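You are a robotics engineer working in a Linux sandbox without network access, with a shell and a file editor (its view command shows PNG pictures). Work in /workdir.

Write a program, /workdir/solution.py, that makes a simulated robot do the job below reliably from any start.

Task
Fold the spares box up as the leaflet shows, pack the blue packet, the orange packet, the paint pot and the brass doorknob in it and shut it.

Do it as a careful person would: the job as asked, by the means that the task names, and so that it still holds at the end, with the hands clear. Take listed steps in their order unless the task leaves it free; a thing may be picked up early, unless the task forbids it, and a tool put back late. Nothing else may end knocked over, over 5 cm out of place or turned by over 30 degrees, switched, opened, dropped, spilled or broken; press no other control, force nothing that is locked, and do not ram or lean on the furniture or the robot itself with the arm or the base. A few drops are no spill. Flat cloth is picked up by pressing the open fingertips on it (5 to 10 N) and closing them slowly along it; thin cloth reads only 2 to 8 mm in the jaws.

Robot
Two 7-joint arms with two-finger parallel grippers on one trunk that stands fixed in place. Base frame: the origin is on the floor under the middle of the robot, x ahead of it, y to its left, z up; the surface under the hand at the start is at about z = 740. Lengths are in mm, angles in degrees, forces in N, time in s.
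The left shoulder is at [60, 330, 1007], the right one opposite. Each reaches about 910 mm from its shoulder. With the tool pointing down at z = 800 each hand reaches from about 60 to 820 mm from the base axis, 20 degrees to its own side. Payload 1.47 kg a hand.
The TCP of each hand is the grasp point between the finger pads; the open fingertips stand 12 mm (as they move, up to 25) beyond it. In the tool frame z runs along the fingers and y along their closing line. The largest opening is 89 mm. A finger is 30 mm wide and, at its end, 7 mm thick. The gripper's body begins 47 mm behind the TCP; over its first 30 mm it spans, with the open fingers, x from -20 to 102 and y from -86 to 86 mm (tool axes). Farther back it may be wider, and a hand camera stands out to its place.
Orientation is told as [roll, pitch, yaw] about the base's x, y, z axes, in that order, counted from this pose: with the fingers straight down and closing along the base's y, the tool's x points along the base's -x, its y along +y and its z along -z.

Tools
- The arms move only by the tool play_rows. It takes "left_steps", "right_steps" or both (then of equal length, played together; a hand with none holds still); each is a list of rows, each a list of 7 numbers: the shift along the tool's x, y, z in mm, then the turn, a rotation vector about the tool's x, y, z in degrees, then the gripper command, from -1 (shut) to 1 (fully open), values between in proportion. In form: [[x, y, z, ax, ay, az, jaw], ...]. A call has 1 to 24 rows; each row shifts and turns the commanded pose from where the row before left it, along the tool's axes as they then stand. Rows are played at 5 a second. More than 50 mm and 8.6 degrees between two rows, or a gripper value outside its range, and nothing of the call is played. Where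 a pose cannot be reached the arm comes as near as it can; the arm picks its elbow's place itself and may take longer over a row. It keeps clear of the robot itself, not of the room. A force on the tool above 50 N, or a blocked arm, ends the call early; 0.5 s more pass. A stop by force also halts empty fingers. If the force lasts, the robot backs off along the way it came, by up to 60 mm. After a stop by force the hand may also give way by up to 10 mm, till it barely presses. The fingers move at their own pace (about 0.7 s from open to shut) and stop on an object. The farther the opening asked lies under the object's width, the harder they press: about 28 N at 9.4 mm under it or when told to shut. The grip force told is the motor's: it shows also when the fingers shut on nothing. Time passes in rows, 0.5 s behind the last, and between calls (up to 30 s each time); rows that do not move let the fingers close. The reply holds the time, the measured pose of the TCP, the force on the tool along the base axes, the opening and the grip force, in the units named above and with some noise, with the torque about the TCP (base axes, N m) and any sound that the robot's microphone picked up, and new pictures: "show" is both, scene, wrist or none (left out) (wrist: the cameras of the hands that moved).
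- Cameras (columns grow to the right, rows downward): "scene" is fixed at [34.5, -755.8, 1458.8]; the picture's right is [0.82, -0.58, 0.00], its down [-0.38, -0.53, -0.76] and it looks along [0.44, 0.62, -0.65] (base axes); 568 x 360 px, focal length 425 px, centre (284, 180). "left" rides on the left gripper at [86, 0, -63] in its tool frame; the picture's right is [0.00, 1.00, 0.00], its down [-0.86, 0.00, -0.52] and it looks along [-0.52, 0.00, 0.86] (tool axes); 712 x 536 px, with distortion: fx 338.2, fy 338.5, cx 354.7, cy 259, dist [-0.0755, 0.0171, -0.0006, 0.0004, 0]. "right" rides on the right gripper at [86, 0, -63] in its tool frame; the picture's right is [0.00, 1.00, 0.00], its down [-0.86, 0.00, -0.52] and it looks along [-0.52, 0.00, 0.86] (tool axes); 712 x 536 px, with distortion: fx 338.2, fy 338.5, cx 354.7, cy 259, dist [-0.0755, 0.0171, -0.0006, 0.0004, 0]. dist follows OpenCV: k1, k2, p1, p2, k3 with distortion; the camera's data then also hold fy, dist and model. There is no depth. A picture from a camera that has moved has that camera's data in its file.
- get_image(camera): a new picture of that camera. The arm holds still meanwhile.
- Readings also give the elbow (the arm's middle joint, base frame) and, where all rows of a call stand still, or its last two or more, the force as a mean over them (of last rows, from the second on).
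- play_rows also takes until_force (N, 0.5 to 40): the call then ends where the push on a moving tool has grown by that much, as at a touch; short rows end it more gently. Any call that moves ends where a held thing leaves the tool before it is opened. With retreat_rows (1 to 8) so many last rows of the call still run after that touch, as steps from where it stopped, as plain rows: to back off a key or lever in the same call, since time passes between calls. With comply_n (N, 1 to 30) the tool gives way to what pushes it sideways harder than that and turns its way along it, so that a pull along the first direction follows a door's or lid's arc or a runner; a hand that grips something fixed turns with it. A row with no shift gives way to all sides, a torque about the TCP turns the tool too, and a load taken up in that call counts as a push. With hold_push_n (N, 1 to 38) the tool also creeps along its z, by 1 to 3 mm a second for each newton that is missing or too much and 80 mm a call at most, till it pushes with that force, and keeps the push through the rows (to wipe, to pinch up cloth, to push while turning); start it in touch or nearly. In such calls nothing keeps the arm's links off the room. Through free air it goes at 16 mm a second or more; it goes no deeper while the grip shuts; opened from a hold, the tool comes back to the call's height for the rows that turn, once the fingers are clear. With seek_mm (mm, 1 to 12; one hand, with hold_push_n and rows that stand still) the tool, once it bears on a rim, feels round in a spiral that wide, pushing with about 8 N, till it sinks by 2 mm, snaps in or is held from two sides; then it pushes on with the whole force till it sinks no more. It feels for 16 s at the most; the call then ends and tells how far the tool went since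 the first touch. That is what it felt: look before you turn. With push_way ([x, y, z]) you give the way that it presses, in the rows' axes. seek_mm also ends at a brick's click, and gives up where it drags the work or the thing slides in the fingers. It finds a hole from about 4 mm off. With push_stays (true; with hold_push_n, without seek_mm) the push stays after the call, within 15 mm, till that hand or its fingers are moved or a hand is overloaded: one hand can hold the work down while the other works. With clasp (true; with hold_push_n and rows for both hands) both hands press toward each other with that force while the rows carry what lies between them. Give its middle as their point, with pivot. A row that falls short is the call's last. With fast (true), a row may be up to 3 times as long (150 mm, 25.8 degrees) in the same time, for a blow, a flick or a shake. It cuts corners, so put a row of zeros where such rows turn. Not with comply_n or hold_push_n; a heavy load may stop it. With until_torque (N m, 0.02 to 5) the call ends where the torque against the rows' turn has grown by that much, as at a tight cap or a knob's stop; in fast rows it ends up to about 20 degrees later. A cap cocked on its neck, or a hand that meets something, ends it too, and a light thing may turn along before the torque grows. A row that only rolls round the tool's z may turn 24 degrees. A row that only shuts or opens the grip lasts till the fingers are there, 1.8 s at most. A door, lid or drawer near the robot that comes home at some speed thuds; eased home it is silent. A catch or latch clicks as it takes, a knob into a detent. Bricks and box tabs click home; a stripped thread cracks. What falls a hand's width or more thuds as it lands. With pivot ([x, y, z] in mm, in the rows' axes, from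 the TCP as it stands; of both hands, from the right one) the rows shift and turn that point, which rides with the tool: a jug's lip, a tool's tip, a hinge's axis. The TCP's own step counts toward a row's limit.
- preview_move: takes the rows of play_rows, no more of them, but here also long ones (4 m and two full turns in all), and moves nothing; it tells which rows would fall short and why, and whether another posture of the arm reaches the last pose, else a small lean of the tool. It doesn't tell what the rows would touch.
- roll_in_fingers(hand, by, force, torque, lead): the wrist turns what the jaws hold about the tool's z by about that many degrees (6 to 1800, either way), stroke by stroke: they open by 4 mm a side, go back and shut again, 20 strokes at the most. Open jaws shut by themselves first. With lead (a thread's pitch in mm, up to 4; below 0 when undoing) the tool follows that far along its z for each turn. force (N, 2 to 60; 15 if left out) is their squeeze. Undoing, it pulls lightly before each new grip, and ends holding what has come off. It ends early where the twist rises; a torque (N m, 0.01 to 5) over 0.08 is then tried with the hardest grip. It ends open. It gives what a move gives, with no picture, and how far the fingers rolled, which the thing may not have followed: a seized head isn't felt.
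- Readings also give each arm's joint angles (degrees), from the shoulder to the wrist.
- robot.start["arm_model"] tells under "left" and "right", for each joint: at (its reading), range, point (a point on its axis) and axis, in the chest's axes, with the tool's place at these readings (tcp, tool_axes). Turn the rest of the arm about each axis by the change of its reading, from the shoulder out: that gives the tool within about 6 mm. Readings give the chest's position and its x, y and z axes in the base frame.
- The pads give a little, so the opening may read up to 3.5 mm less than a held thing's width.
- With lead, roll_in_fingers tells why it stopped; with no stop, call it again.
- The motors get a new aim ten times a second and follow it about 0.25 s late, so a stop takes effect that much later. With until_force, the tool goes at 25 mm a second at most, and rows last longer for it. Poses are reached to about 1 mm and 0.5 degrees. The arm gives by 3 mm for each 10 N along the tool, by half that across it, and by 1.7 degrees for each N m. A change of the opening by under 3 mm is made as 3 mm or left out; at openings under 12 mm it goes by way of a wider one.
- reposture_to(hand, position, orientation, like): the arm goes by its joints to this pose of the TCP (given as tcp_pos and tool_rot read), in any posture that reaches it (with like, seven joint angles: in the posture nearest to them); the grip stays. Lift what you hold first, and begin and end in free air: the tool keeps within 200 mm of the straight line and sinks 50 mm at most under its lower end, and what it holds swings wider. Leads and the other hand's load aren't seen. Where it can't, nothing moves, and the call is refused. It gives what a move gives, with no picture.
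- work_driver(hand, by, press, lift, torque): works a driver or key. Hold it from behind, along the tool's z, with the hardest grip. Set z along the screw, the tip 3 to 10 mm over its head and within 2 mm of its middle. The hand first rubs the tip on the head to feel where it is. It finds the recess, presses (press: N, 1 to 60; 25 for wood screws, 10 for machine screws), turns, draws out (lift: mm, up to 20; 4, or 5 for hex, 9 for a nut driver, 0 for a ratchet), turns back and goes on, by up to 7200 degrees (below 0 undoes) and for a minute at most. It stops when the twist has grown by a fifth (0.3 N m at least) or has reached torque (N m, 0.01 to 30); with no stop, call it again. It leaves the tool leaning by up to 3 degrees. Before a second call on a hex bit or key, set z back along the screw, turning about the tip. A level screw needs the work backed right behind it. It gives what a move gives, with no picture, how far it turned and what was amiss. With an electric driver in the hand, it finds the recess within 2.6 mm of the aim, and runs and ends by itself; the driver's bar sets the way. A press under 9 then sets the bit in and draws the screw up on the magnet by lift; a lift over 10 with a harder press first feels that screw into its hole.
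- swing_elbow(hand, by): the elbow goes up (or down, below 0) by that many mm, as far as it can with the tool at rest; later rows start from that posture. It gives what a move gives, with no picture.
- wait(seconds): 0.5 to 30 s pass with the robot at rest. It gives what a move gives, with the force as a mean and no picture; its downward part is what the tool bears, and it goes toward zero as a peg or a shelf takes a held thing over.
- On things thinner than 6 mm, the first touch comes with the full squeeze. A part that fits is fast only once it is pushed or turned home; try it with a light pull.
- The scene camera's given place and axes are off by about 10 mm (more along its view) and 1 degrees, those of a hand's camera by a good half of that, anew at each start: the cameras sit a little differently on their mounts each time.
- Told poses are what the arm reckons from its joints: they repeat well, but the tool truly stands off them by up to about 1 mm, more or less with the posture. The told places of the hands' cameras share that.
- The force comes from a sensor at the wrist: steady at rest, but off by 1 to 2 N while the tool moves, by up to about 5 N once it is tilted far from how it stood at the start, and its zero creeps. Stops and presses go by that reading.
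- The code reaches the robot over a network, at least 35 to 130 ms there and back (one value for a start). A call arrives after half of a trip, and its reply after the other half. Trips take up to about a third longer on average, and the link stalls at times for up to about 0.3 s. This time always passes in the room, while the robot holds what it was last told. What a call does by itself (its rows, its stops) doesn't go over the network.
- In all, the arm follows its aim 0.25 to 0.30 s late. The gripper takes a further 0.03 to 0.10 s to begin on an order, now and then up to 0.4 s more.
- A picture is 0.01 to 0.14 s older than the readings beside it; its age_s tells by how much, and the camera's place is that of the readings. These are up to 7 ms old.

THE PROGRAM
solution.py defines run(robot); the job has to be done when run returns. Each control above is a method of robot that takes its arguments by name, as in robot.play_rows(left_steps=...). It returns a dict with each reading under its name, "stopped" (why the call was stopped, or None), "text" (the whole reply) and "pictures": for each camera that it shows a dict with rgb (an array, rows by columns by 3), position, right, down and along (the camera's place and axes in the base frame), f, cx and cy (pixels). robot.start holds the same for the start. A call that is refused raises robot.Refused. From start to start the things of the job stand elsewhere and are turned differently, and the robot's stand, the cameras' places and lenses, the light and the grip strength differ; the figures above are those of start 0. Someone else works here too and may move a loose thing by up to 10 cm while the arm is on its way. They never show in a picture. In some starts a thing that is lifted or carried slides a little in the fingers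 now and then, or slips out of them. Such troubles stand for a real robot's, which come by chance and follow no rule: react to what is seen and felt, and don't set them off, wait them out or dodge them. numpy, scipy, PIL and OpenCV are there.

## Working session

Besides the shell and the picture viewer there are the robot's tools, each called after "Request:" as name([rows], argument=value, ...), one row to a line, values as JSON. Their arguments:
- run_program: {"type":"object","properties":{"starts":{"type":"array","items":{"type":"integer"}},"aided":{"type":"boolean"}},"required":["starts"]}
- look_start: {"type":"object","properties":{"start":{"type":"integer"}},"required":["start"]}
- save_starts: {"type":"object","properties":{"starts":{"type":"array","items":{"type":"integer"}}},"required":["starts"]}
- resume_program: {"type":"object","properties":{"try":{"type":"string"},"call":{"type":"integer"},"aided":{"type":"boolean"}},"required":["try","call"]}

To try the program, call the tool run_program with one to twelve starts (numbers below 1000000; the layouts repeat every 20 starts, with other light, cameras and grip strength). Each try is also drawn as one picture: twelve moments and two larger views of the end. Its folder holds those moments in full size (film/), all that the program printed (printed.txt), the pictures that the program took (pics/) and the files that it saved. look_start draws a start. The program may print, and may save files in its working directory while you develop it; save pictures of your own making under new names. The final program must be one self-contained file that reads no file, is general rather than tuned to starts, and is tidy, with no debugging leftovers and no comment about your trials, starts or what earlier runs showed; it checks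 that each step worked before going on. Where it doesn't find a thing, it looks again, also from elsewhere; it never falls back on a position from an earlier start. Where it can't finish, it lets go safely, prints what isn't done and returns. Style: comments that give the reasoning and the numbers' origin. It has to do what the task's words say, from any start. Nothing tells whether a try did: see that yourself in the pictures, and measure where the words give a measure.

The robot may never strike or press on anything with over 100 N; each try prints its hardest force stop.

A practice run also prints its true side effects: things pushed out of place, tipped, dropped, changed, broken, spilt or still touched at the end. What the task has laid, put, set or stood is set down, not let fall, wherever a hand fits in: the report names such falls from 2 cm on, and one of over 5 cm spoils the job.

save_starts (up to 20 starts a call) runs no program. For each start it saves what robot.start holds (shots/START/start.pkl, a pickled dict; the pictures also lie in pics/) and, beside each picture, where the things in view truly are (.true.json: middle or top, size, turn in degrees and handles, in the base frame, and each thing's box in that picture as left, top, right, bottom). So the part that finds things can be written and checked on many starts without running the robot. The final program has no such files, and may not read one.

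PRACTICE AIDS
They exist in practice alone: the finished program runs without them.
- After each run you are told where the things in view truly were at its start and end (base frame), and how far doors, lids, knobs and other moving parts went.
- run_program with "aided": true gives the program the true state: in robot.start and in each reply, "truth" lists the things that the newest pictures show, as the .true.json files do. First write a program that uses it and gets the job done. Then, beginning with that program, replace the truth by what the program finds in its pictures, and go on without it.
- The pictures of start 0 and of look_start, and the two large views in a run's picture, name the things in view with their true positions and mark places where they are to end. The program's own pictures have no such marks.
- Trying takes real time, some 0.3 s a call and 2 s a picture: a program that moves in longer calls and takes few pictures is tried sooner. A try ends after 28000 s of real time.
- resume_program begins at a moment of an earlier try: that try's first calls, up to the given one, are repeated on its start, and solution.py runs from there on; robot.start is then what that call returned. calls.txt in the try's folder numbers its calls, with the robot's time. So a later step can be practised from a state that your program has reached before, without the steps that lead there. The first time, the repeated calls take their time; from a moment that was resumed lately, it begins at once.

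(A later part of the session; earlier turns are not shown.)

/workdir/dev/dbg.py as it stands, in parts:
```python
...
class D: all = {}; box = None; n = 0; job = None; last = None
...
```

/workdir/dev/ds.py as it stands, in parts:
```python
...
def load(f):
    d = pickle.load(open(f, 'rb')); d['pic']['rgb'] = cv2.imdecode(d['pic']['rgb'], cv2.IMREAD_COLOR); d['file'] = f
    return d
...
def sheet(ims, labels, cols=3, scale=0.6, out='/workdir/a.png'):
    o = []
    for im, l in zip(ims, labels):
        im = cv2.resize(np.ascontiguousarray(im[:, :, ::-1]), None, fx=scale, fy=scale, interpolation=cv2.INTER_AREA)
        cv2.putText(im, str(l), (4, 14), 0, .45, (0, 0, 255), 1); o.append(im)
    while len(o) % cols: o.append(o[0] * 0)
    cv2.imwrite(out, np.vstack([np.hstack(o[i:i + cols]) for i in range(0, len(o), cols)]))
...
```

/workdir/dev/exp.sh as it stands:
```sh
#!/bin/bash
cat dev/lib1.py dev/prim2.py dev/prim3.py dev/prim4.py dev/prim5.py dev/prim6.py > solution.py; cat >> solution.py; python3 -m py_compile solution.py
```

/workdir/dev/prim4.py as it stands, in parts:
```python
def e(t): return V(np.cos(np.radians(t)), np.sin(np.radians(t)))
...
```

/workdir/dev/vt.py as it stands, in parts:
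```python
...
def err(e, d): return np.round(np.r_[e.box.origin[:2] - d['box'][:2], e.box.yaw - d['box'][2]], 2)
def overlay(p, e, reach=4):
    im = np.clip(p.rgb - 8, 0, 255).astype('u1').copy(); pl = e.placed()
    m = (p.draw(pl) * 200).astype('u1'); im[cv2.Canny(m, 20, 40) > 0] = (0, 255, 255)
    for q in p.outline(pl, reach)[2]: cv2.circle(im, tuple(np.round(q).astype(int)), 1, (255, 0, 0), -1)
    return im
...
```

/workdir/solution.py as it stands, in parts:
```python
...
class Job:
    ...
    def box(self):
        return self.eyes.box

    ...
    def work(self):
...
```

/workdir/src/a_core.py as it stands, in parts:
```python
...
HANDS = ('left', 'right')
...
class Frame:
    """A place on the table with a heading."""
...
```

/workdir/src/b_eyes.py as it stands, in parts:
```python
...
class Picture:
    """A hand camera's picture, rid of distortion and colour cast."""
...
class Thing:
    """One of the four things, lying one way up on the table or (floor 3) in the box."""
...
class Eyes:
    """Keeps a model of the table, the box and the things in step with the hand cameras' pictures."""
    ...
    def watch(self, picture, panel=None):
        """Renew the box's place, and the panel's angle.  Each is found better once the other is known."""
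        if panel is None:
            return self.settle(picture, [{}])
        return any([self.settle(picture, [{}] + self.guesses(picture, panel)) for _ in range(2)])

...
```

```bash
            return self.box.aim((0, *((y, z) + width / 2 * unit(lean))), turn(X, lean) @ down(180), width)

        arms.move(20, right=[astride(-150, 105, 25, 51), astride(-108, 95, 25, 51), astride(-104, 79, 25, 51)])
        lever.move([lever.at(-20, 110, 50), lever.at(25, 80, 50), lever.at(16, 38, 50)], 20)
        lever.move(lever.at(1, 38, 50), 4)
        arms.move(rows=5, right=[astride(-92, 74, 25, 51), astride(-79, 70, 25, 51), astride(-79, 59, 25, 52),
                                 astride(-79, 59, 25, 40), astride(-79, 59, 25, 29)])
        upper = (-79, 59) + 29 * unit(25)
        arms.move(rows=3, right=[astride(*(upper - w * unit(8)), 8, w) for w in (29, 60)])
        arms.move(4, right=astride(*((upper[0], RIM + 0.5) - 60 * unit(8)), 8, 60), until_force=12)
        arms.pause('right', 4)
        arms.move(15, right=arms.shifted('right', 70 * Z))
        lever.move(lever.at(60, 60, 50))

    def is_shut(self):
        self.arms.travel(260, right=self.box.aim((0, -260, 200), down(180), 60))
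        self.arms.travel(260, left=self.box.aim((60, 60, 260), down(180), 89))
        self.view('left', 60, 60, 260, 180, 89, 'lid')
        return self.eyes.angles['back'] + self.eyes.angles['lid'] > 175

    def work(self):
        self.arms.reposture()
        self.calibrate()
        self.make_room()
        self.slide_blank()
        for side in (1, -1):
            self.fold_side(side)
        for end in (1, -1):
            for side in (-1, 1):
                self.fold_ear(side, end)
        self.fold_front()
        for side in (1, -1):
            self.fold_wing(side)
        self.fold_flap()
        self.pack()
        self.ensure('shutting the lid', self.is_shut, self.shut_lid)


''')
open('src/d_run.py','w').write('''def run(robot):
    job = Job(robot)
    try:
        job.work()
        print('The box is folded, packed and shut.')
    except (Trouble, GiveUp, robot.Refused) as reason:
        print(f'Not finished: stopped while {job.doing}: {reason}')
        with suppress(robot.Refused):
            job.arms.let_go()
''')
EOF
git status 2>/dev/null | head -1; rm src/d_run_dbg.py
cat > dev/dbg.py <<'EOF'


# ---- practice only ----
import pickle, traceback
LR = {1: 'right', -1: 'left'}
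NAMES = {'front': 'front wall', 'top': 'wall top', 'inner': 'inner wall', 'back': 'back wall', 'lid': 'lid', 'flap': 'lid flap'}
for s_ in (1, -1):
    NAMES['side', s_] = LR[s_] + ' side'; NAMES['wing', s_] = LR[s_] + ' lid wing'
    NAMES['ear', s_, 1] = LR[s_] + ' back ear'; NAMES['ear', s_, -1] = LR[s_] + ' front ear'
class D: all = {}; box = None; n = 0; job = None; last = None
def take(r):
    th = {t['name'].replace('spares box ', ''): t for t in r.get('truth', [])}; D.all.update(th); est = []
    for n, loc in (('right front ear', (111.25, -88.2)), ('left front ear', (-111.25, -88.2)), ('right back ear', (111.25, 88.2)), ('left back ear', (-111.25, 88.2)), ('front wall', (0, -91.6)), ('back wall', (0, 91.6)), ('left side', (-86.5, 0)), ('right side', (86.5, 0)), ('lid', (0, 139.7)), ('lid flap', (0, 313)), ('right lid wing', (82.2, 226.6)), ('left lid wing', (-82.2, 226.6))):
        if n in th and abs(th[n]['pivot'][2] - 741.5) < 1.1: est.append((loc, th[n]['pivot'][:2]))
    if 'spares box' in th: est.append(((0, 0), th['spares box']['centre'][:2]))
    if len(est) > 2:
        A = np.array([e[0] for e in est], float); B = np.array([e[1] for e in est], float); a = A - A.mean(0); b = B - B.mean(0)
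        yaw = np.degrees(np.arctan2((a[:, 0] * b[:, 1] - a[:, 1] * b[:, 0]).sum(), (a * b).sum()))
        D.box = Frame(*(B.mean(0) - turn(Z, yaw)[:2, :2] @ A.mean(0)), yaw)
    return th
def snap(self, hand):
    r = self.robot.get_image(camera=hand); th = take(r); pic = dict(r['pictures'][hand]); pic['rgb'] = cv2.imencode('.png', pic['rgb'])[1]
    j = D.job; fr = lambda f: f and (*f.origin[:2], f.yaw)
    D.last = dict(hand=hand, tag=j.doing, pic=pic, truth=dict(D.all), now=th, box=fr(D.box), t=r['t'], poses={h: (*j.arms.pose(h), j.arms.width(h)) for h in HANDS},
                  state=dict(box=fr(self.box), angles=dict(self.angles), mounts={h: m.copy() for h, m in self.mounts.items()}, things={n: (fr(t.frame), t.size, t.floor) for n, t in self.things.items()}, edge=j.edge, goal=fr(j.goal), bare=np.packbits(self.bare)))
    pickle.dump(D.last, open(f'v{D.n:02d}.pkl', 'wb')); D.n += 1
    return Picture(r['pictures'][hand], self.mounts[hand])
Eyes.snap = snap
watch0 = Eyes.watch
def watch(self, picture, panel=None):
    before = dict(self.angles); ok = watch0(self, picture, panel); D.last['panel'] = panel; pickle.dump(D.last, open(f'v{D.n - 1:02d}.pkl', 'wb'))
    names = {'front': ['front', 'top', 'inner'], 'lid': ['back', 'lid']}.get(panel, [panel]) if panel else []
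    e = (0, 0)
    if D.box is not None:
        c = picture.cast(vec(356, 150), 0); e = (self.box.world(D.box.local(c)) - c)[:2]
    tr = [D.all.get(NAMES[n], {}).get('now', np.nan) for n in names]
    if not ok or abs(np.array(e)).max() > 2.5 or any(self.angles[n] > 8 or t > 8 for n, t in zip(names, tr)):
        print(f"{D.n - 1}{'' if ok else '!!'}", *([f'[{e[0]:.0f},{e[1]:.0f}]'] * int(abs(np.array(e)).max() > 1.5)), *[(n if isinstance(n, str) else n[0])[0] + f'{self.angles[n]:.0f}' + (f'/{t:.0f}' if t == t else '') for n, t in zip(names, tr)], end='; ')
    return ok
Eyes.watch = watch
ensure0 = Job.ensure
def ensure(self, what, done, step):
    n = [0]
    def step1(p):
        n[0] += 1
        if n[0] > (2 if 'front' in what or 'sliding' in what else 1): print('AGAIN', what, end='; ')
        step(p)
    ensure0(self, what, done, step1)
Job.ensure = ensure
def restore(job, st):
    e = job.eyes; e.box = Frame(*st['box']); e.angles = dict(st['angles']); job.edge = st['edge']; job.goal = st['goal'] and Frame(*st['goal'])
    for h in HANDS: e.mounts[h][:] = st['mounts'][h]
    e.things = {n: Thing(Frame(*f), s, fl) for n, (f, s, fl) in st['things'].items()}
    e.bare = np.unpackbits(st['bare'])[:e.bare.size].reshape(e.bare.shape) > 0 if 'bare' in st else e.bare
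def body(job): job.work()
def run(robot):
    job = D.job = Job(robot); take(robot.start)
    try: body(job); print('DONE', round(job.arms.reply['t']))
    except (Trouble, GiveUp, robot.Refused) as e:
        print('\nFAILED', job.doing, str(e)[:200], [f'{f.name}:{f.lineno}' for f in traceback.extract_tb(e.__traceback__)][2:], job.arms.pose('left')[0], job.arms.pose('right')[0])
EOF
cat > src/exp.sh <<'EOF'
#!/bin/bash
cat src/a_core.py src/b_eyes.py src/c_job.py dev/dbg.py > solution.py; cat >> solution.py; python3 -m py_compile solution.py
EOF
src/exp.sh <<'EOF'
def body(job):
    job.arms.reposture(); job.calibrate(); e = job.eyes
    print('score %.2f' % e.score, 'q %.2f' % min(a / b for a, b in e.quality), (e.box.origin - D.box.origin)[:2].round(1), round(e.box.yaw - D.box.yaw, 1), 'n', D.n, end=' ')
    job.look_round(); print('edge', e.table_edge(), 'n', D.n, *[f"{np.linalg.norm(t.frame.origin[:2] - D.all[n]['centre'][:2]):.0f}/{t.fit:.2f}" for n, t in e.things.items()], end=' ')
EOF
```

```text
(no output)
```

Request:
run_program(starts=[0,3,5,8,12], aided=true)

```text
start 0: the program crashed; ended at 9 s after 4 calls; force stops 0; side effects: none; picture: runs/050_start0/film.png
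truly, at the start (base frame, mm): spares box middle [424.0, -71.0, 741.0], turned 11.0 degrees; blue packet middle [622.0, -232.0, 751.0], turned 94.0 degrees; spares box inside top [424.0, -70.0, 743.0], turned 11.0 degrees; orange packet middle [368.0, -450.0, 752.0], turned 44.0 degrees; paint pot middle [613.0, -321.0, 758.0], turned -11.0 degrees; brass doorknob middle [423.0, -282.0, 755.0], turned -98.0 degrees; spares box right back ear middle [510.0, 63.0, 741.0], turned to 0.0 degrees (shut 90.0, open 0.0); spares box right side middle [532.0, -49.0, 741.0], turned to 0.0 degrees (shut 90.0, open 0.0); spares box back wall middle [401.0, 42.0, 741.0], turned to -0.0 degrees (shut 90.0, open 0.0); spares box right lid wing middle [478.0, 174.0, 741.0], turned to 0.0 degrees (shut 90.0, open 0.0); spares box leaflet middle [735.0, 200.0, 873.0], turned -88.0 degrees; spares box lid middle [379.0, 151.0, 741.0], turned to 0.0 degrees (shut 90.0, open 0.0); spares box right front ear middle [555.0, -165.0, 741.0], turned to -0.0 degrees (shut 90.0, open 0.0); spares box front wall middle [447.0, -185.0, 741.0], turned to -0.0 degrees (shut 90.0, open 0.0); spares box left back ear middle [293.0, 20.0, 741.0], turned to 0.0 degrees (shut 90.0, open 0.0); spares box left side middle [315.0, -93.0, 741.0], turned to 0.0 degrees (shut 90.0, open 0.0)
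truly, at the end (base frame, mm): spares box middle [424.0, -71.0, 741.0], turned 11.0 degrees; blue packet middle [622.0, -232.0, 751.0], turned 94.0 degrees; spares box inside top [424.0, -70.0, 743.0], turned 11.0 degrees; orange packet middle [368.0, -450.0, 752.0], turned 44.0 degrees; paint pot middle [613.0, -321.0, 758.0], turned -11.0 degrees; brass doorknob middle [423.0, -282.0, 755.0], turned -98.0 degrees; spares box inner wall middle [457.0, -238.0, 741.0], turned to -0.0 degrees (shut 90.0, open 0.0); spares box wall top middle [452.0, -212.0, 741.0], turned to -0.0 degrees (shut 90.0, open 0.0); spares box lid flap middle [359.0, 255.0, 741.0], turned to 0.0 degrees (shut 90.0, open 0.0); spares box front wall middle [447.0, -185.0, 741.0], turned to -0.0 degrees (shut 90.0, open 0.0); spares box right lid wing middle [478.0, 174.0, 741.0], turned to 0.0 degrees (shut 90.0, open 0.0); spares box left front ear middle [339.0, -208.0, 741.0], turned to -0.0 degrees (shut 90.0, open 0.0); spares box lid middle [379.0, 151.0, 741.0], turned to 0.0 degrees (shut 90.0, open 0.0); spares box right front ear middle [555.0, -165.0, 741.0], turned to -0.0 degrees (shut 90.0, open 0.0); spares box left lid wing middle [280.0, 134.0, 741.0], turned to 0.0 degrees (shut 90.0, open 0.0); spares box left side middle [315.0, -93.0, 741.0], turned to 0.0 degrees (shut 90.0, open 0.0)
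truly, parts that move: spares box right back ear turns from 90 (shut) to 0 (open) degrees: 0 at the start, 0 to 0 on the way, 0 at the end; spares box right side turns from 90 (shut) to 0 (open) degrees: 0 at the start, 0 to 0 on the way, 0 at the end; spares box back wall turns from 90 (shut) to 0 (open) degrees: -0 at the start, -0 to -0 on the way, -0 at the end; spares box right lid wing turns from 90 (shut) to 0 (open) degrees: 0 at the start, 0 to 0 on the way, 0 at the end; spares box lid turns from 90 (shut) to 0 (open) degrees: 0 at the start, 0 to 0 on the way, 0 at the end; spares box right front ear turns from 90 (shut) to 0 (open) degrees: -0 at the start, -0 to -0 on the way, -0 at the end; spares box front wall turns from 90 (shut) to 0 (open) degrees: -0 at the start, -0 to -0 on the way, -0 at the end; spares box left back ear turns from 90 (shut) to 0 (open) degrees: 0 at the start, 0 to 0 on the way, 0 at the end
Traceback (most recent call last):
  File "solution.py", line 1264, in run
    try: body(job); print('DONE', round(job.arms.reply['t']))
         ~~~~^^^^^
  File "solution.py", line 1268, in body
    job.arms.reposture(); job.calibrate(); e = job.eyes
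                          ~~~~~~~~~~~~~^^
  File "solution.py", line 767, in calibrate
    self.find_box()
    ~~~~~~~~~~~~~^^
  File "solution.py", line 758, in find_box
    pictures += [self.eyes.snap(hand) for hand in HANDS]
                 ~~~~~~~~~~~~~~^^^^^^
  File "solution.py", line 1230, in snap
    D.last = dict(hand=hand, tag=j.doing, pic=pic, truth=dict(D.all), now=th, box=fr(D.box), t=r['t'], poses={h: (*j.arms.pose(h), j.arms.width(h)) for h in HANDS},
                                                                                               ~^^^^^
KeyError: 't'

start 3: the program crashed; ended at 8 s after 4 calls; force stops 0; side effects: none; picture: runs/050_start3/film.png
truly, at the start (base frame, mm): spares box middle [484.0, -136.0, 741.0], turned 27.0 degrees; blue packet middle [485.0, -519.0, 751.0], turned -165.0 degrees; spares box inside top [483.0, -135.0, 743.0], turned 27.0 degrees; orange packet middle [407.0, -416.0, 752.0], turned 46.0 degrees; paint pot middle [573.0, -592.0, 758.0], turned 27.0 degrees; brass doorknob middle [521.0, -420.0, 755.0], turned 72.0 degrees; spares box back wall middle [431.0, -33.0, 741.0], turned to -0.0 degrees (shut 90.0, open 0.0); spares box right back ear middle [530.0, 16.0, 741.0], turned to 0.0 degrees (shut 90.0, open 0.0); spares box lid middle [381.0, 65.0, 741.0], turned to -0.0 degrees (shut 90.0, open 0.0); spares box right side middle [582.0, -86.0, 741.0], turned to 0.0 degrees (shut 90.0, open 0.0); spares box left back ear middle [333.0, -84.0, 741.0], turned to 0.0 degrees (shut 90.0, open 0.0); spares box right lid wing middle [469.0, 114.0, 741.0], turned to 0.0 degrees (shut 90.0, open 0.0); spares box left side middle [385.0, -187.0, 741.0], turned to 0.0 degrees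 (shut 90.0, open 0.0); spares box left lid wing middle [290.0, 22.0, 741.0], turned to 0.0 degrees (shut 90.0, open 0.0); spares box left front ear middle [439.0, -291.0, 741.0], turned to -0.0 degrees (shut 90.0, open 0.0); spares box front wall middle [536.0, -240.0, 741.0], turned to -0.0 degrees (shut 90.0, open 0.0)
truly, at the end (base frame, mm): spares box middle [484.0, -136.0, 741.0], turned 27.0 degrees; blue packet middle [485.0, -519.0, 751.0], turned -165.0 degrees; spares box inside top [483.0, -135.0, 743.0], turned 27.0 degrees; orange packet middle [407.0, -416.0, 752.0], turned 46.0 degrees; paint pot middle [573.0, -592.0, 758.0], turned 27.0 degrees; brass doorknob middle [521.0, -420.0, 755.0], turned 72.0 degrees; spares box left front ear middle [439.0, -291.0, 741.0], turned to -0.0 degrees (shut 90.0, open 0.0); spares box left side middle [385.0, -187.0, 741.0], turned to 0.0 degrees (shut 90.0, open 0.0); spares box front wall middle [536.0, -240.0, 741.0], turned to -0.0 degrees (shut 90.0, open 0.0); spares box wall top middle [549.0, -264.0, 741.0], turned to -0.0 degrees (shut 90.0, open 0.0); spares box lid flap middle [333.0, 160.0, 741.0], turned to 0.0 degrees (shut 90.0, open 0.0); spares box inner wall middle [561.0, -288.0, 741.0], turned to -0.0 degrees (shut 90.0, open 0.0); spares box right lid wing middle [469.0, 114.0, 741.0], turned to 0.0 degrees (shut 90.0, open 0.0); spares box lid middle [381.0, 65.0, 741.0], turned to -0.0 degrees (shut 90.0, open 0.0); spares box left back ear middle [333.0, -84.0, 741.0], turned to 0.0 degrees (shut 90.0, open 0.0); spares box back wall middle [431.0, -33.0, 741.0], turned to -0.0 degrees (shut 90.0, open 0.0)
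truly, parts that move: spares box back wall turns from 90 (shut) to 0 (open) degrees: -0 at the start, -0 to -0 on the way, -0 at the end; spares box right back ear turns from 90 (shut) to 0 (open) degrees: 0 at the start, 0 to 0 on the way, 0 at the end; spares box lid turns from 90 (shut) to 0 (open) degrees: -0 at the start, -0 to -0 on the way, -0 at the end; spares box right side turns from 90 (shut) to 0 (open) degrees: 0 at the start, 0 to 0 on the way, 0 at the end; spares box left back ear turns from 90 (shut) to 0 (open) degrees: 0 at the start, 0 to 0 on the way, 0 at the end; spares box right lid wing turns from 90 (shut) to 0 (open) degrees: 0 at the start, 0 to 0 on the way, 0 at the end; spares box left side turns from 90 (shut) to 0 (open) degrees: 0 at the start, 0 to 0 on the way, 0 at the end; spares box left lid wing turns from 90 (shut) to 0 (open) degrees: 0 at the start, 0 to 0 on the way, 0 at the end
Traceback (most recent call last):
  File "solution.py", line 1264, in run
    try: body(job); print('DONE', round(job.arms.reply['t']))
         ~~~~^^^^^
  File "solution.py", line 1268, in body
    job.arms.reposture(); job.calibrate(); e = job.eyes
                          ~~~~~~~~~~~~~^^
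  File "solution.py", line 767, in calibrate
    self.find_box()
    ~~~~~~~~~~~~~^^
  File "solution.py", line 758, in find_box
    pictures += [self.eyes.snap(hand) for hand in HANDS]
                 ~~~~~~~~~~~~~~^^^^^^
  File "solution.py", line 1230, in snap
    D.last = dict(hand=hand, tag=j.doing, pic=pic, truth=dict(D.all), now=th, box=fr(D.box), t=r['t'], poses={h: (*j.arms.pose(h), j.arms.width(h)) for h in HANDS},
                                                                                               ~^^^^^
KeyError: 't'

start 5: the program crashed; ended at 9 s after 4 calls; force stops 0; side effects: none; picture: runs/050_start5/film.png
truly, at the start (base frame, mm): spares box middle [340.0, 207.0, 741.0], turned -1.0 degrees; blue packet middle [424.0, -98.0, 751.0], turned -25.0 degrees; spares box inside top [340.0, 209.0, 743.0], turned -1.0 degrees; orange packet middle [509.0, -212.0, 752.0], turned 174.0 degrees; paint pot middle [317.0, -47.0, 758.0], turned 171.0 degrees; brass doorknob middle [257.0, -86.0, 755.0], turned 62.0 degrees; spares box right side middle [451.0, 206.0, 741.0], turned to 0.0 degrees (shut 90.0, open 0.0); spares box right front ear middle [449.0, 88.0, 741.0], turned to -0.0 degrees (shut 90.0, open 0.0); spares box right back ear middle [452.0, 321.0, 741.0], turned to 0.0 degrees (shut 90.0, open 0.0); spares box front wall middle [338.0, 91.0, 741.0], turned to -0.0 degrees (shut 90.0, open 0.0); spares box back wall middle [341.0, 323.0, 741.0], turned to -0.0 degrees (shut 90.0, open 0.0); spares box wall top middle [338.0, 64.0, 741.0], turned to -0.0 degrees (shut 90.0, open 0.0); spares box inner wall middle [338.0, 37.0, 741.0], turned to 0.0 degrees (shut 90.0, open 0.0); spares box left side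 middle [229.0, 208.0, 741.0], turned to 0.0 degrees (shut 90.0, open 0.0); spares box left front ear middle [228.0, 91.0, 741.0], turned to -0.0 degrees (shut 90.0, open 0.0); spares box leaflet middle [632.0, 421.0, 873.0], turned -80.0 degrees
truly, at the end (base frame, mm): spares box middle [340.0, 207.0, 741.0], turned -1.0 degrees; blue packet middle [424.0, -98.0, 751.0], turned -25.0 degrees; spares box inside top [340.0, 209.0, 743.0], turned -1.0 degrees; orange packet middle [509.0, -212.0, 752.0], turned 174.0 degrees; paint pot middle [317.0, -47.0, 758.0], turned 171.0 degrees; brass doorknob middle [257.0, -86.0, 755.0], turned 62.0 degrees; spares box right side middle [451.0, 206.0, 741.0], turned to 0.0 degrees (shut 90.0, open 0.0); spares box right back ear middle [452.0, 321.0, 741.0], turned to 0.0 degrees (shut 90.0, open 0.0); spares box back wall middle [341.0, 323.0, 741.0], turned to -0.0 degrees (shut 90.0, open 0.0); spares box leaflet middle [632.0, 421.0, 873.0], turned -80.0 degrees; spares box right front ear middle [449.0, 88.0, 741.0], turned to -0.0 degrees (shut 90.0, open 0.0); spares box front wall middle [338.0, 91.0, 741.0], turned to -0.0 degrees (shut 90.0, open 0.0); spares box right lid wing middle [444.0, 435.0, 741.0], turned to 0.0 degrees (shut 90.0, open 0.0); spares box lid middle [343.0, 433.0, 741.0], turned to 0.0 degrees (shut 90.0, open 0.0); spares box left side middle [229.0, 208.0, 741.0], turned to 0.0 degrees (shut 90.0, open 0.0); spares box wall top middle [338.0, 64.0, 741.0], turned to -0.0 degrees (shut 90.0, open 0.0)
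truly, parts that move: spares box right side turns from 90 (shut) to 0 (open) degrees: 0 at the start, 0 to 0 on the way, 0 at the end; spares box right front ear turns from 90 (shut) to 0 (open) degrees: -0 at the start, -0 to -0 on the way, -0 at the end; spares box right back ear turns from 90 (shut) to 0 (open) degrees: 0 at the start, 0 to 0 on the way, 0 at the end; spares box front wall turns from 90 (shut) to 0 (open) degrees: -0 at the start, -0 to -0 on the way, -0 at the end; spares box back wall turns from 90 (shut) to 0 (open) degrees: -0 at the start, -0 to -0 on the way, -0 at the end; spares box wall top turns from 90 (shut) to 0 (open) degrees: -0 at the start, -0 to -0 on the way, -0 at the end; spares box inner wall turns from 90 (shut) to 0 (open) degrees: 0 at the start, 0 to 0 on the way, 0 at the end; spares box left side turns from 90 (shut) to 0 (open) degrees: 0 at the start, 0 to 0 on the way, 0 at the end
Traceback (most recent call last):
  File "solution.py", line 1264, in run
    try: body(job); print('DONE', round(job.arms.reply['t']))
         ~~~~^^^^^
  File "solution.py", line 1268, in body
    job.arms.reposture(); job.calibrate(); e = job.eyes
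                          ~~~~~~~~~~~~~^^
  File "solution.py", line 767, in calibrate
    self.find_box()
    ~~~~~~~~~~~~~^^
  File "solution.py", line 758, in find_box
    pictures += [self.eyes.snap(hand) for hand in HANDS]
                 ~~~~~~~~~~~~~~^^^^^^
  File "solution.py", line 1230, in snap
    D.last = dict(hand=hand, tag=j.doing, pic=pic, truth=dict(D.all), now=th, box=fr(D.box), t=r['t'], poses={h: (*j.arms.pose(h), j.arms.width(h)) for h in HANDS},
                                                                                               ~^^^^^
KeyError: 't'

start 8: the program crashed; ended at 9 s after 4 calls; force stops 0; side effects: none; picture: runs/050_start8/film.png
truly, at the start (base frame, mm): spares box middle [374.0, 136.0, 741.0], turned 8.0 degrees; blue packet middle [351.0, -160.0, 751.0], turned -74.0 degrees; spares box inside top [374.0, 137.0, 743.0], turned 8.0 degrees; orange packet middle [310.0, -248.0, 752.0], turned 153.0 degrees; paint pot middle [246.0, -54.0, 758.0], turned -19.0 degrees; brass doorknob middle [338.0, -87.0, 755.0], turned 57.0 degrees; spares box right side middle [484.0, 152.0, 741.0], turned to 0.0 degrees (shut 90.0, open 0.0); spares box right back ear middle [467.0, 266.0, 741.0], turned to 0.0 degrees (shut 90.0, open 0.0); spares box back wall middle [358.0, 250.0, 741.0], turned to -0.0 degrees (shut 90.0, open 0.0); spares box right front ear middle [500.0, 35.0, 741.0], turned to -0.0 degrees (shut 90.0, open 0.0); spares box front wall middle [391.0, 21.0, 741.0], turned to -0.0 degrees (shut 90.0, open 0.0); spares box wall top middle [395.0, -6.0, 741.0], turned to -0.0 degrees (shut 90.0, open 0.0); spares box left side middle [265.0, 120.0, 741.0], turned to 0.0 degrees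 (shut 90.0, open 0.0); spares box left back ear middle [248.0, 234.0, 741.0], turned to 0.0 degrees (shut 90.0, open 0.0); spares box inner wall middle [399.0, -33.0, 741.0], turned to 0.0 degrees (shut 90.0, open 0.0); spares box right lid wing middle [441.0, 377.0, 741.0], turned to 0.0 degrees (shut 90.0, open 0.0)
truly, at the end (base frame, mm): spares box middle [374.0, 136.0, 741.0], turned 8.0 degrees; blue packet middle [351.0, -160.0, 751.0], turned -74.0 degrees; spares box inside top [374.0, 137.0, 743.0], turned 8.0 degrees; orange packet middle [310.0, -248.0, 752.0], turned 153.0 degrees; paint pot middle [246.0, -54.0, 758.0], turned -19.0 degrees; brass doorknob middle [338.0, -87.0, 755.0], turned 57.0 degrees; spares box right back ear middle [467.0, 266.0, 741.0], turned to 0.0 degrees (shut 90.0, open 0.0); spares box back wall middle [358.0, 250.0, 741.0], turned to -0.0 degrees (shut 90.0, open 0.0); spares box right side middle [484.0, 152.0, 741.0], turned to 0.0 degrees (shut 90.0, open 0.0); spares box right lid wing middle [441.0, 377.0, 741.0], turned to 0.0 degrees (shut 90.0, open 0.0); spares box lid middle [342.0, 360.0, 741.0], turned to 0.0 degrees (shut 90.0, open 0.0); spares box left back ear middle [248.0, 234.0, 741.0], turned to 0.0 degrees (shut 90.0, open 0.0); spares box left side middle [265.0, 120.0, 741.0], turned to 0.0 degrees (shut 90.0, open 0.0); spares box left lid wing middle [242.0, 348.0, 741.0], turned to 0.0 degrees (shut 90.0, open 0.0); spares box inner wall middle [399.0, -33.0, 741.0], turned to 0.0 degrees (shut 90.0, open 0.0); spares box right front ear middle [500.0, 35.0, 741.0], turned to -0.0 degrees (shut 90.0, open 0.0)
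truly, parts that move: spares box right side turns from 90 (shut) to 0 (open) degrees: 0 at the start, 0 to 0 on the way, 0 at the end; spares box right back ear turns from 90 (shut) to 0 (open) degrees: 0 at the start, 0 to 0 on the way, 0 at the end; spares box back wall turns from 90 (shut) to 0 (open) degrees: -0 at the start, -0 to -0 on the way, -0 at the end; spares box right front ear turns from 90 (shut) to 0 (open) degrees: -0 at the start, -0 to -0 on the way, -0 at the end; spares box front wall turns from 90 (shut) to 0 (open) degrees: -0 at the start, -0 to -0 on the way, -0 at the end; spares box wall top turns from 90 (shut) to 0 (open) degrees: -0 at the start, -0 to -0 on the way, -0 at the end; spares box left side turns from 90 (shut) to 0 (open) degrees: 0 at the start, 0 to 0 on the way, 0 at the end; spares box left back ear turns from 90 (shut) to 0 (open) degrees: 0 at the start, 0 to 0 on the way, 0 at the end
Traceback (most recent call last):
  File "solution.py", line 1264, in run
    try: body(job); print('DONE', round(job.arms.reply['t']))
         ~~~~^^^^^
  File "solution.py", line 1268, in body
    job.arms.reposture(); job.calibrate(); e = job.eyes
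                          ~~~~~~~~~~~~~^^
  File "solution.py", line 767, in calibrate
    self.find_box()
    ~~~~~~~~~~~~~^^
  File "solution.py", line 758, in find_box
    pictures += [self.eyes.snap(hand) for hand in HANDS]
                 ~~~~~~~~~~~~~~^^^^^^
  File "solution.py", line 1230, in snap
    D.last = dict(hand=hand, tag=j.doing, pic=pic, truth=dict(D.all), now=th, box=fr(D.box), t=r['t'], poses={h: (*j.arms.pose(h), j.arms.width(h)) for h in HANDS},
                                                                                               ~^^^^^
KeyError: 't'

start 12: the program crashed; ended at 9 s after 4 calls; force stops 0; side effects: none; picture: runs/050_start12/film.png
truly, at the start (base frame, mm): spares box middle [400.0, 136.0, 741.0], turned 23.0 degrees; blue packet middle [466.0, -208.0, 751.0], turned 70.0 degrees; spares box inside top [400.0, 138.0, 743.0], turned 23.0 degrees; orange packet middle [262.0, -276.0, 752.0], turned 84.0 degrees; paint pot middle [533.0, -169.0, 758.0], turned -161.0 degrees; brass doorknob middle [366.0, -118.0, 755.0], turned -68.0 degrees; spares box left side middle [298.0, 94.0, 741.0], turned to 0.0 degrees (shut 90.0, open 0.0); spares box front wall middle [445.0, 29.0, 741.0], turned to -0.0 degrees (shut 90.0, open 0.0); spares box left front ear middle [344.0, -15.0, 741.0], turned to -0.0 degrees (shut 90.0, open 0.0); spares box wall top middle [455.0, 4.0, 741.0], turned to -0.0 degrees (shut 90.0, open 0.0); spares box inner wall middle [466.0, -21.0, 741.0], turned to 0.0 degrees (shut 90.0, open 0.0); spares box right side middle [502.0, 179.0, 741.0], turned to 0.0 degrees (shut 90.0, open 0.0); spares box back wall middle [356.0, 243.0, 741.0], turned to -0.0 degrees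 (shut 90.0, open 0.0); spares box left back ear middle [254.0, 200.0, 741.0], turned to 0.0 degrees (shut 90.0, open 0.0); spares box right front ear middle [548.0, 71.0, 741.0], turned to -0.0 degrees (shut 90.0, open 0.0); spares box right back ear middle [458.0, 285.0, 741.0], turned to 0.0 degrees (shut 90.0, open 0.0)
truly, at the end (base frame, mm): spares box middle [400.0, 136.0, 741.0], turned 23.0 degrees; blue packet middle [466.0, -208.0, 751.0], turned 70.0 degrees; spares box inside top [400.0, 138.0, 743.0], turned 23.0 degrees; orange packet middle [262.0, -276.0, 752.0], turned 84.0 degrees; paint pot middle [533.0, -169.0, 758.0], turned -161.0 degrees; brass doorknob middle [366.0, -118.0, 755.0], turned -68.0 degrees; spares box right back ear middle [458.0, 285.0, 741.0], turned to 0.0 degrees (shut 90.0, open 0.0); spares box back wall middle [356.0, 243.0, 741.0], turned to -0.0 degrees (shut 90.0, open 0.0); spares box right side middle [502.0, 179.0, 741.0], turned to 0.0 degrees (shut 90.0, open 0.0); spares box right lid wing middle [405.0, 387.0, 741.0], turned to 0.0 degrees (shut 90.0, open 0.0); spares box lid middle [313.0, 345.0, 741.0], turned to 0.0 degrees (shut 90.0, open 0.0); spares box leaflet middle [679.0, 365.0, 873.0], turned -95.0 degrees; spares box left back ear middle [254.0, 200.0, 741.0], turned to 0.0 degrees (shut 90.0, open 0.0); spares box left side middle [298.0, 94.0, 741.0], turned to 0.0 degrees (shut 90.0, open 0.0); spares box right front ear middle [548.0, 71.0, 741.0], turned to -0.0 degrees (shut 90.0, open 0.0); spares box left lid wing middle [219.0, 309.0, 741.0], turned to 0.0 degrees (shut 90.0, open 0.0)
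truly, parts that move: spares box left side turns from 90 (shut) to 0 (open) degrees: 0 at the start, 0 to 0 on the way, 0 at the end; spares box front wall turns from 90 (shut) to 0 (open) degrees: -0 at the start, -0 to -0 on the way, -0 at the end; spares box left front ear turns from 90 (shut) to 0 (open) degrees: -0 at the start, -0 to -0 on the way, -0 at the end; spares box wall top turns from 90 (shut) to 0 (open) degrees: -0 at the start, -0 to -0 on the way, -0 at the end; spares box inner wall turns from 90 (shut) to 0 (open) degrees: 0 at the start, 0 to 0 on the way, 0 at the end; spares box right side turns from 90 (shut) to 0 (open) degrees: 0 at the start, 0 to 0 on the way, 0 at the end; spares box back wall turns from 90 (shut) to 0 (open) degrees: -0 at the start, -0 to -0 on the way, -0 at the end; spares box left back ear turns from 90 (shut) to 0 (open) degrees: 0 at the start, 0 to 0 on the way, 0 at the end
Traceback (most recent call last):
  File "solution.py", line 1264, in run
    try: body(job); print('DONE', round(job.arms.reply['t']))
         ~~~~^^^^^
  File "solution.py", line 1268, in body
    job.arms.reposture(); job.calibrate(); e = job.eyes
                          ~~~~~~~~~~~~~^^
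  File "solution.py", line 767, in calibrate
    self.find_box()
    ~~~~~~~~~~~~~^^
  File "solution.py", line 758, in find_box
    pictures += [self.eyes.snap(hand) for hand in HANDS]
                 ~~~~~~~~~~~~~~^^^^^^
  File "solution.py", line 1230, in snap
    D.last = dict(hand=hand, tag=j.doing, pic=pic, truth=dict(D.all), now=th, box=fr(D.box), t=r['t'], poses={h: (*j.arms.pose(h), j.arms.width(h)) for h in HANDS},
                                                                                               ~^^^^^
KeyError: 't'
```

```bash
cd /workdir && sed -i "s/ t=r\['t'\],//; s/print('DONE', round(job.arms.reply\['t'\]))/print('DONE')/" dev/dbg.py && python3 - <<'EOF'
s=open('/workdir/dev/dbg.py').read()
s=s.replace("def body(job): job.work()",'''cal0 = Job.calibrate
def cal(self):
    cal0(self); e = self.eyes
    print('cal %.2f' % e.score, 'q %.2f' % min(a / b for a, b in e.quality), *([(e.box.origin - D.box.origin)[:2].round(1), round(e.box.yaw - D.box.yaw, 1)] if D.box else []), 'n', D.n, end='; ')
Job.calibrate = cal
sl0 = Job.slide_blank
def sl(self):
    print('edge', self.edge, 'n', D.n, end='; '); sl0(self); print('at', self.box.origin[:2].round(), round(self.box.yaw, 1), end='; ')
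Job.slide_blank = sl
def body(job): job.work()''')
s=s.replace("    except (Trouble, GiveUp, robot.Refused) as e:","    except Exception as e:").replace("job.doing, str(e)[:200]","job.doing, repr(e)[:200]")
open('/workdir/dev/dbg.py','w').write(s)
EOF
src/exp.sh </dev/null; wc -l solution.py src/*.py; python3 -m pyflakes solution.py 2>&1 | head
```

```text
  1275 solution.py
   229 src/a_core.py
   396 src/b_eyes.py
   581 src/c_job.py
     9 src/d_run.py
  2490 total
python3.13: No module named pyflakes
```

Request:
run_program(starts=[0], aided=true)

```text
start 0: the program ran to its end; ended at 1119 s after 579 calls; force stops 2, the hardest at 50 N; side effects: brass doorknob was let fall 3 cm into its place; picture: runs/051_start0/film.png
truly, at the start (base frame, mm): spares box middle [424.0, -71.0, 741.0], turned 11.0 degrees; blue packet middle [622.0, -232.0, 751.0], turned 94.0 degrees; spares box inside top [424.0, -70.0, 743.0], turned 11.0 degrees; orange packet middle [368.0, -450.0, 752.0], turned 44.0 degrees; paint pot middle [613.0, -321.0, 758.0], turned -11.0 degrees; brass doorknob middle [423.0, -282.0, 755.0], turned -98.0 degrees; spares box right back ear middle [510.0, 63.0, 741.0], turned to 0.0 degrees (shut 90.0, open 0.0); spares box right side middle [532.0, -49.0, 741.0], turned to 0.0 degrees (shut 90.0, open 0.0); spares box back wall middle [401.0, 42.0, 741.0], turned to -0.0 degrees (shut 90.0, open 0.0); spares box right lid wing middle [478.0, 174.0, 741.0], turned to 0.0 degrees (shut 90.0, open 0.0); spares box leaflet middle [735.0, 200.0, 873.0], turned -88.0 degrees; spares box lid middle [379.0, 151.0, 741.0], turned to 0.0 degrees (shut 90.0, open 0.0); spares box right front ear middle [555.0, -165.0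, 741.0], turned to -0.0 degrees (shut 90.0, open 0.0); spares box front wall middle [447.0, -185.0, 741.0], turned to -0.0 degrees (shut 90.0, open 0.0); spares box left back ear middle [293.0, 20.0, 741.0], turned to 0.0 degrees (shut 90.0, open 0.0); spares box left side middle [315.0, -93.0, 741.0], turned to 0.0 degrees (shut 90.0, open 0.0)
truly, at the end (base frame, mm): spares box middle [384.0, 26.0, 741.0], turned 11.0 degrees; blue packet middle [342.0, 60.0, 754.0], turned 101.0 degrees; spares box inside top [384.0, 27.0, 743.0], turned 11.0 degrees; orange packet middle [410.0, 72.0, 755.0], turned 101.0 degrees; paint pot middle [374.0, 17.0, 761.0], turned -104.0 degrees; brass doorknob middle [356.0, 123.0, 758.0], turned 55.0 degrees; spares box wall top middle [400.0, -61.0, 790.0], turned to 90.5 degrees (shut 90.0, open 0.0); spares box right back ear middle [426.0, 124.0, 765.0], turned to 89.9 degrees (shut 90.0, open 0.0); spares box right side middle [469.0, 42.0, 766.0], turned to 90.0 degrees (shut 90.0, open 0.0); spares box front wall middle [401.0, -64.0, 766.0], turned to 89.4 degrees (shut 90.0, open 0.0); spares box inner wall middle [400.0, -57.0, 766.0], turned to 88.6 degrees (shut 90.0, open 0.0); spares box left back ear middle [308.0, 106.0, 765.0], turned to 79.3 degrees (shut 90.0, open 0.0); spares box back wall middle [362.0, 140.0, 741.0], turned to 0.0 degrees (shut 90.0, open 0.0); spares box left side middle [299.0, 10.0, 766.0], turned to 91.2 degrees (shut 90.0, open 0.0); spares box right lid wing middle [420.0, 266.0, 760.0], turned to 97.1 degrees (shut 90.0, open 0.0); spares box lid middle [342.0, 248.0, 741.0], turned to -0.0 degrees (shut 90.0, open 0.0)
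truly, parts that move: spares box right back ear turns from 90 (shut) to 0 (open) degrees: 0 at the start, -70.6 to 156.9 on the way, 89.9 at the end; spares box right side turns from 90 (shut) to 0 (open) degrees: 0 at the start, 0 to 158.4 on the way, 90 at the end; spares box back wall turns from 90 (shut) to 0 (open) degrees: -0 at the start, -0.1 to 0.6 on the way, 0 at the end; spares box right lid wing turns from 90 (shut) to 0 (open) degrees: 0 at the start, 0 to 166.9 on the way, 97.1 at the end; spares box lid turns from 90 (shut) to 0 (open) degrees: 0 at the start, -0.3 to 0.1 on the way, -0 at the end; spares box right front ear turns from 90 (shut) to 0 (open) degrees: -0 at the start, -70.6 to 157.6 on the way, 89.6 at the end; spares box front wall turns from 90 (shut) to 0 (open) degrees: -0 at the start, -0 to 90.6 on the way, 89.4 at the end; spares box left back ear turns from 90 (shut) to 0 (open) degrees: 0 at the start, -73 to 156.1 on the way, 79.3 at the end
cal 0.85 q 0.66 [ 0.3 -0.4] 0.3 n 12; edge 290.0 n 19; 23 [-3,1]; at [399. -52.] 0.6; 26 s90/90; 28 s91/91; 30 e87/90; 32 e87/90; 34 e87/90; 36 e87/90; 38 f51/52 t118/55 i53/7; 39 f89/89 t89/90 i90/89; 41 [-2,0] w97/97; 43 w129/98; 45 [-11,5] f129/66; 46 [-0,7]; 48 [-0,7]; 49 [-0,7]; 51 [-0,7]; 52 [-0,7]; packing the paint pot: stopped in row 18 (right hand): the force on the tool passed its limit at 50 N (the readings are from after the stop); the comm
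54!! [4,-74]; 57 [-5,29]; AGAIN packing the paint pot; 64 [-5,28]; 65 [-5,28]; packing the brass doorknob: stopped in row 9 (right hand): the held thing left the tool; the commanded pose is now the measured one
67 [-5,28]; AGAIN packing the brass doorknob; packing the brass doorknob: stopped in row 10 (right hand): the held thing left the tool; the commanded pose is now the measured one
74 [-5,28]; AGAIN packing the brass doorknob; 77 [-5,29]; 78 [-1,10] b13/0 l0/-0; 79 [-25,42]; shutting the lid: the lid has not come up
81!! [-25,41] b-4/0 l0/-0; 84 [-4,19] b24/0 l-18/-0; AGAIN shutting the lid; 85 [-14,34]; shutting the lid: the lid has not come up
87 [-2,7] b29/0 l-27/-0; AGAIN shutting the lid; 88!! [-3,6]; 91!! [-3,9]; 94 [-4,-4]; shutting the lid: stopped in row 5 (left hand): the force on the tool passed its limit at 50 N (the readings are from after the stop); the commanded p
AGAIN shutting the lid; shutting the lid: the lid has not come up
AGAIN shutting the lid; AGAIN shutting the lid; shutting the lid: the edge is not felt
AGAIN shutting the lid; 
FAILED shutting the lid GiveUp('it does not come right') ['work:1204', 'ensure:1254', 'ensure:749'] [ 429.9   95.7 1012.8] [ 431.1 -231.4  960.9]
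```

```bash
cd /workdir && cat >> dev/vt.py <<'EOF'
def restore(d):
    st=d['state']; e=Eyes(None); e.box=st['box'] and Frame(*st['box']); e.angles=dict(st['angles'])
    for h in HANDS: e.mounts[h][:]=st['mounts'][h]
    e.things={n:Thing(Frame(*f),s,fl) for n,(f,s,fl) in st['things'].items()}
    return e, Picture(d['pic'],e.mounts[d['hand']])
def one(r,i): return ds.load(f'/workdir/runs/{r}/v{i:02d}.pkl')
def tanim(p): return np.dstack([np.clip(p.tan*120,0,255).astype('u1')]*3)
EOF
cat > dev/show.py <<'EOF'
exec(open('/workdir/dev/vt.py').read())
r=sys.argv[1]; ims=[];L=[]
for i in map(int,sys.argv[2:]):
    d=one(r,i); e,p=restore(d)
    if 'panel' in d: ok=e.watch(p,d['panel']); print(i,d['panel'],ok,e.quality,err(e,d) if d['box'] else '')
    ims+=[overlay(p,e)[:330],tanim(p)[:330]]; L+=[i,i]
ds.sheet(ims,L,4,.55)
EOF
python3 dev/show.py 051_start0 38 41 42 43 44 45 46 54
```

```text
38 front True [(17, 49)] [-0.01 -0.28  0.19]
41 ('wing', 1) True [(73, 74)] [-0.16 -0.42  0.31]
42 ('wing', -1) True [(54, 75)] [1.46 0.45 0.37]
43 ('wing', -1) True [(93, 101)] [1.97 0.68 0.72]
44 flap True [(61, 87)] [ 0.77 -1.11  0.15]
45 flap True [(80, 113)] [-8.39  4.67  0.46]
46 None True [(62, 76)] [0.06 7.14 0.29]
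54 None False [(34, 87)] [ 13.42 -72.    -8.85]
```

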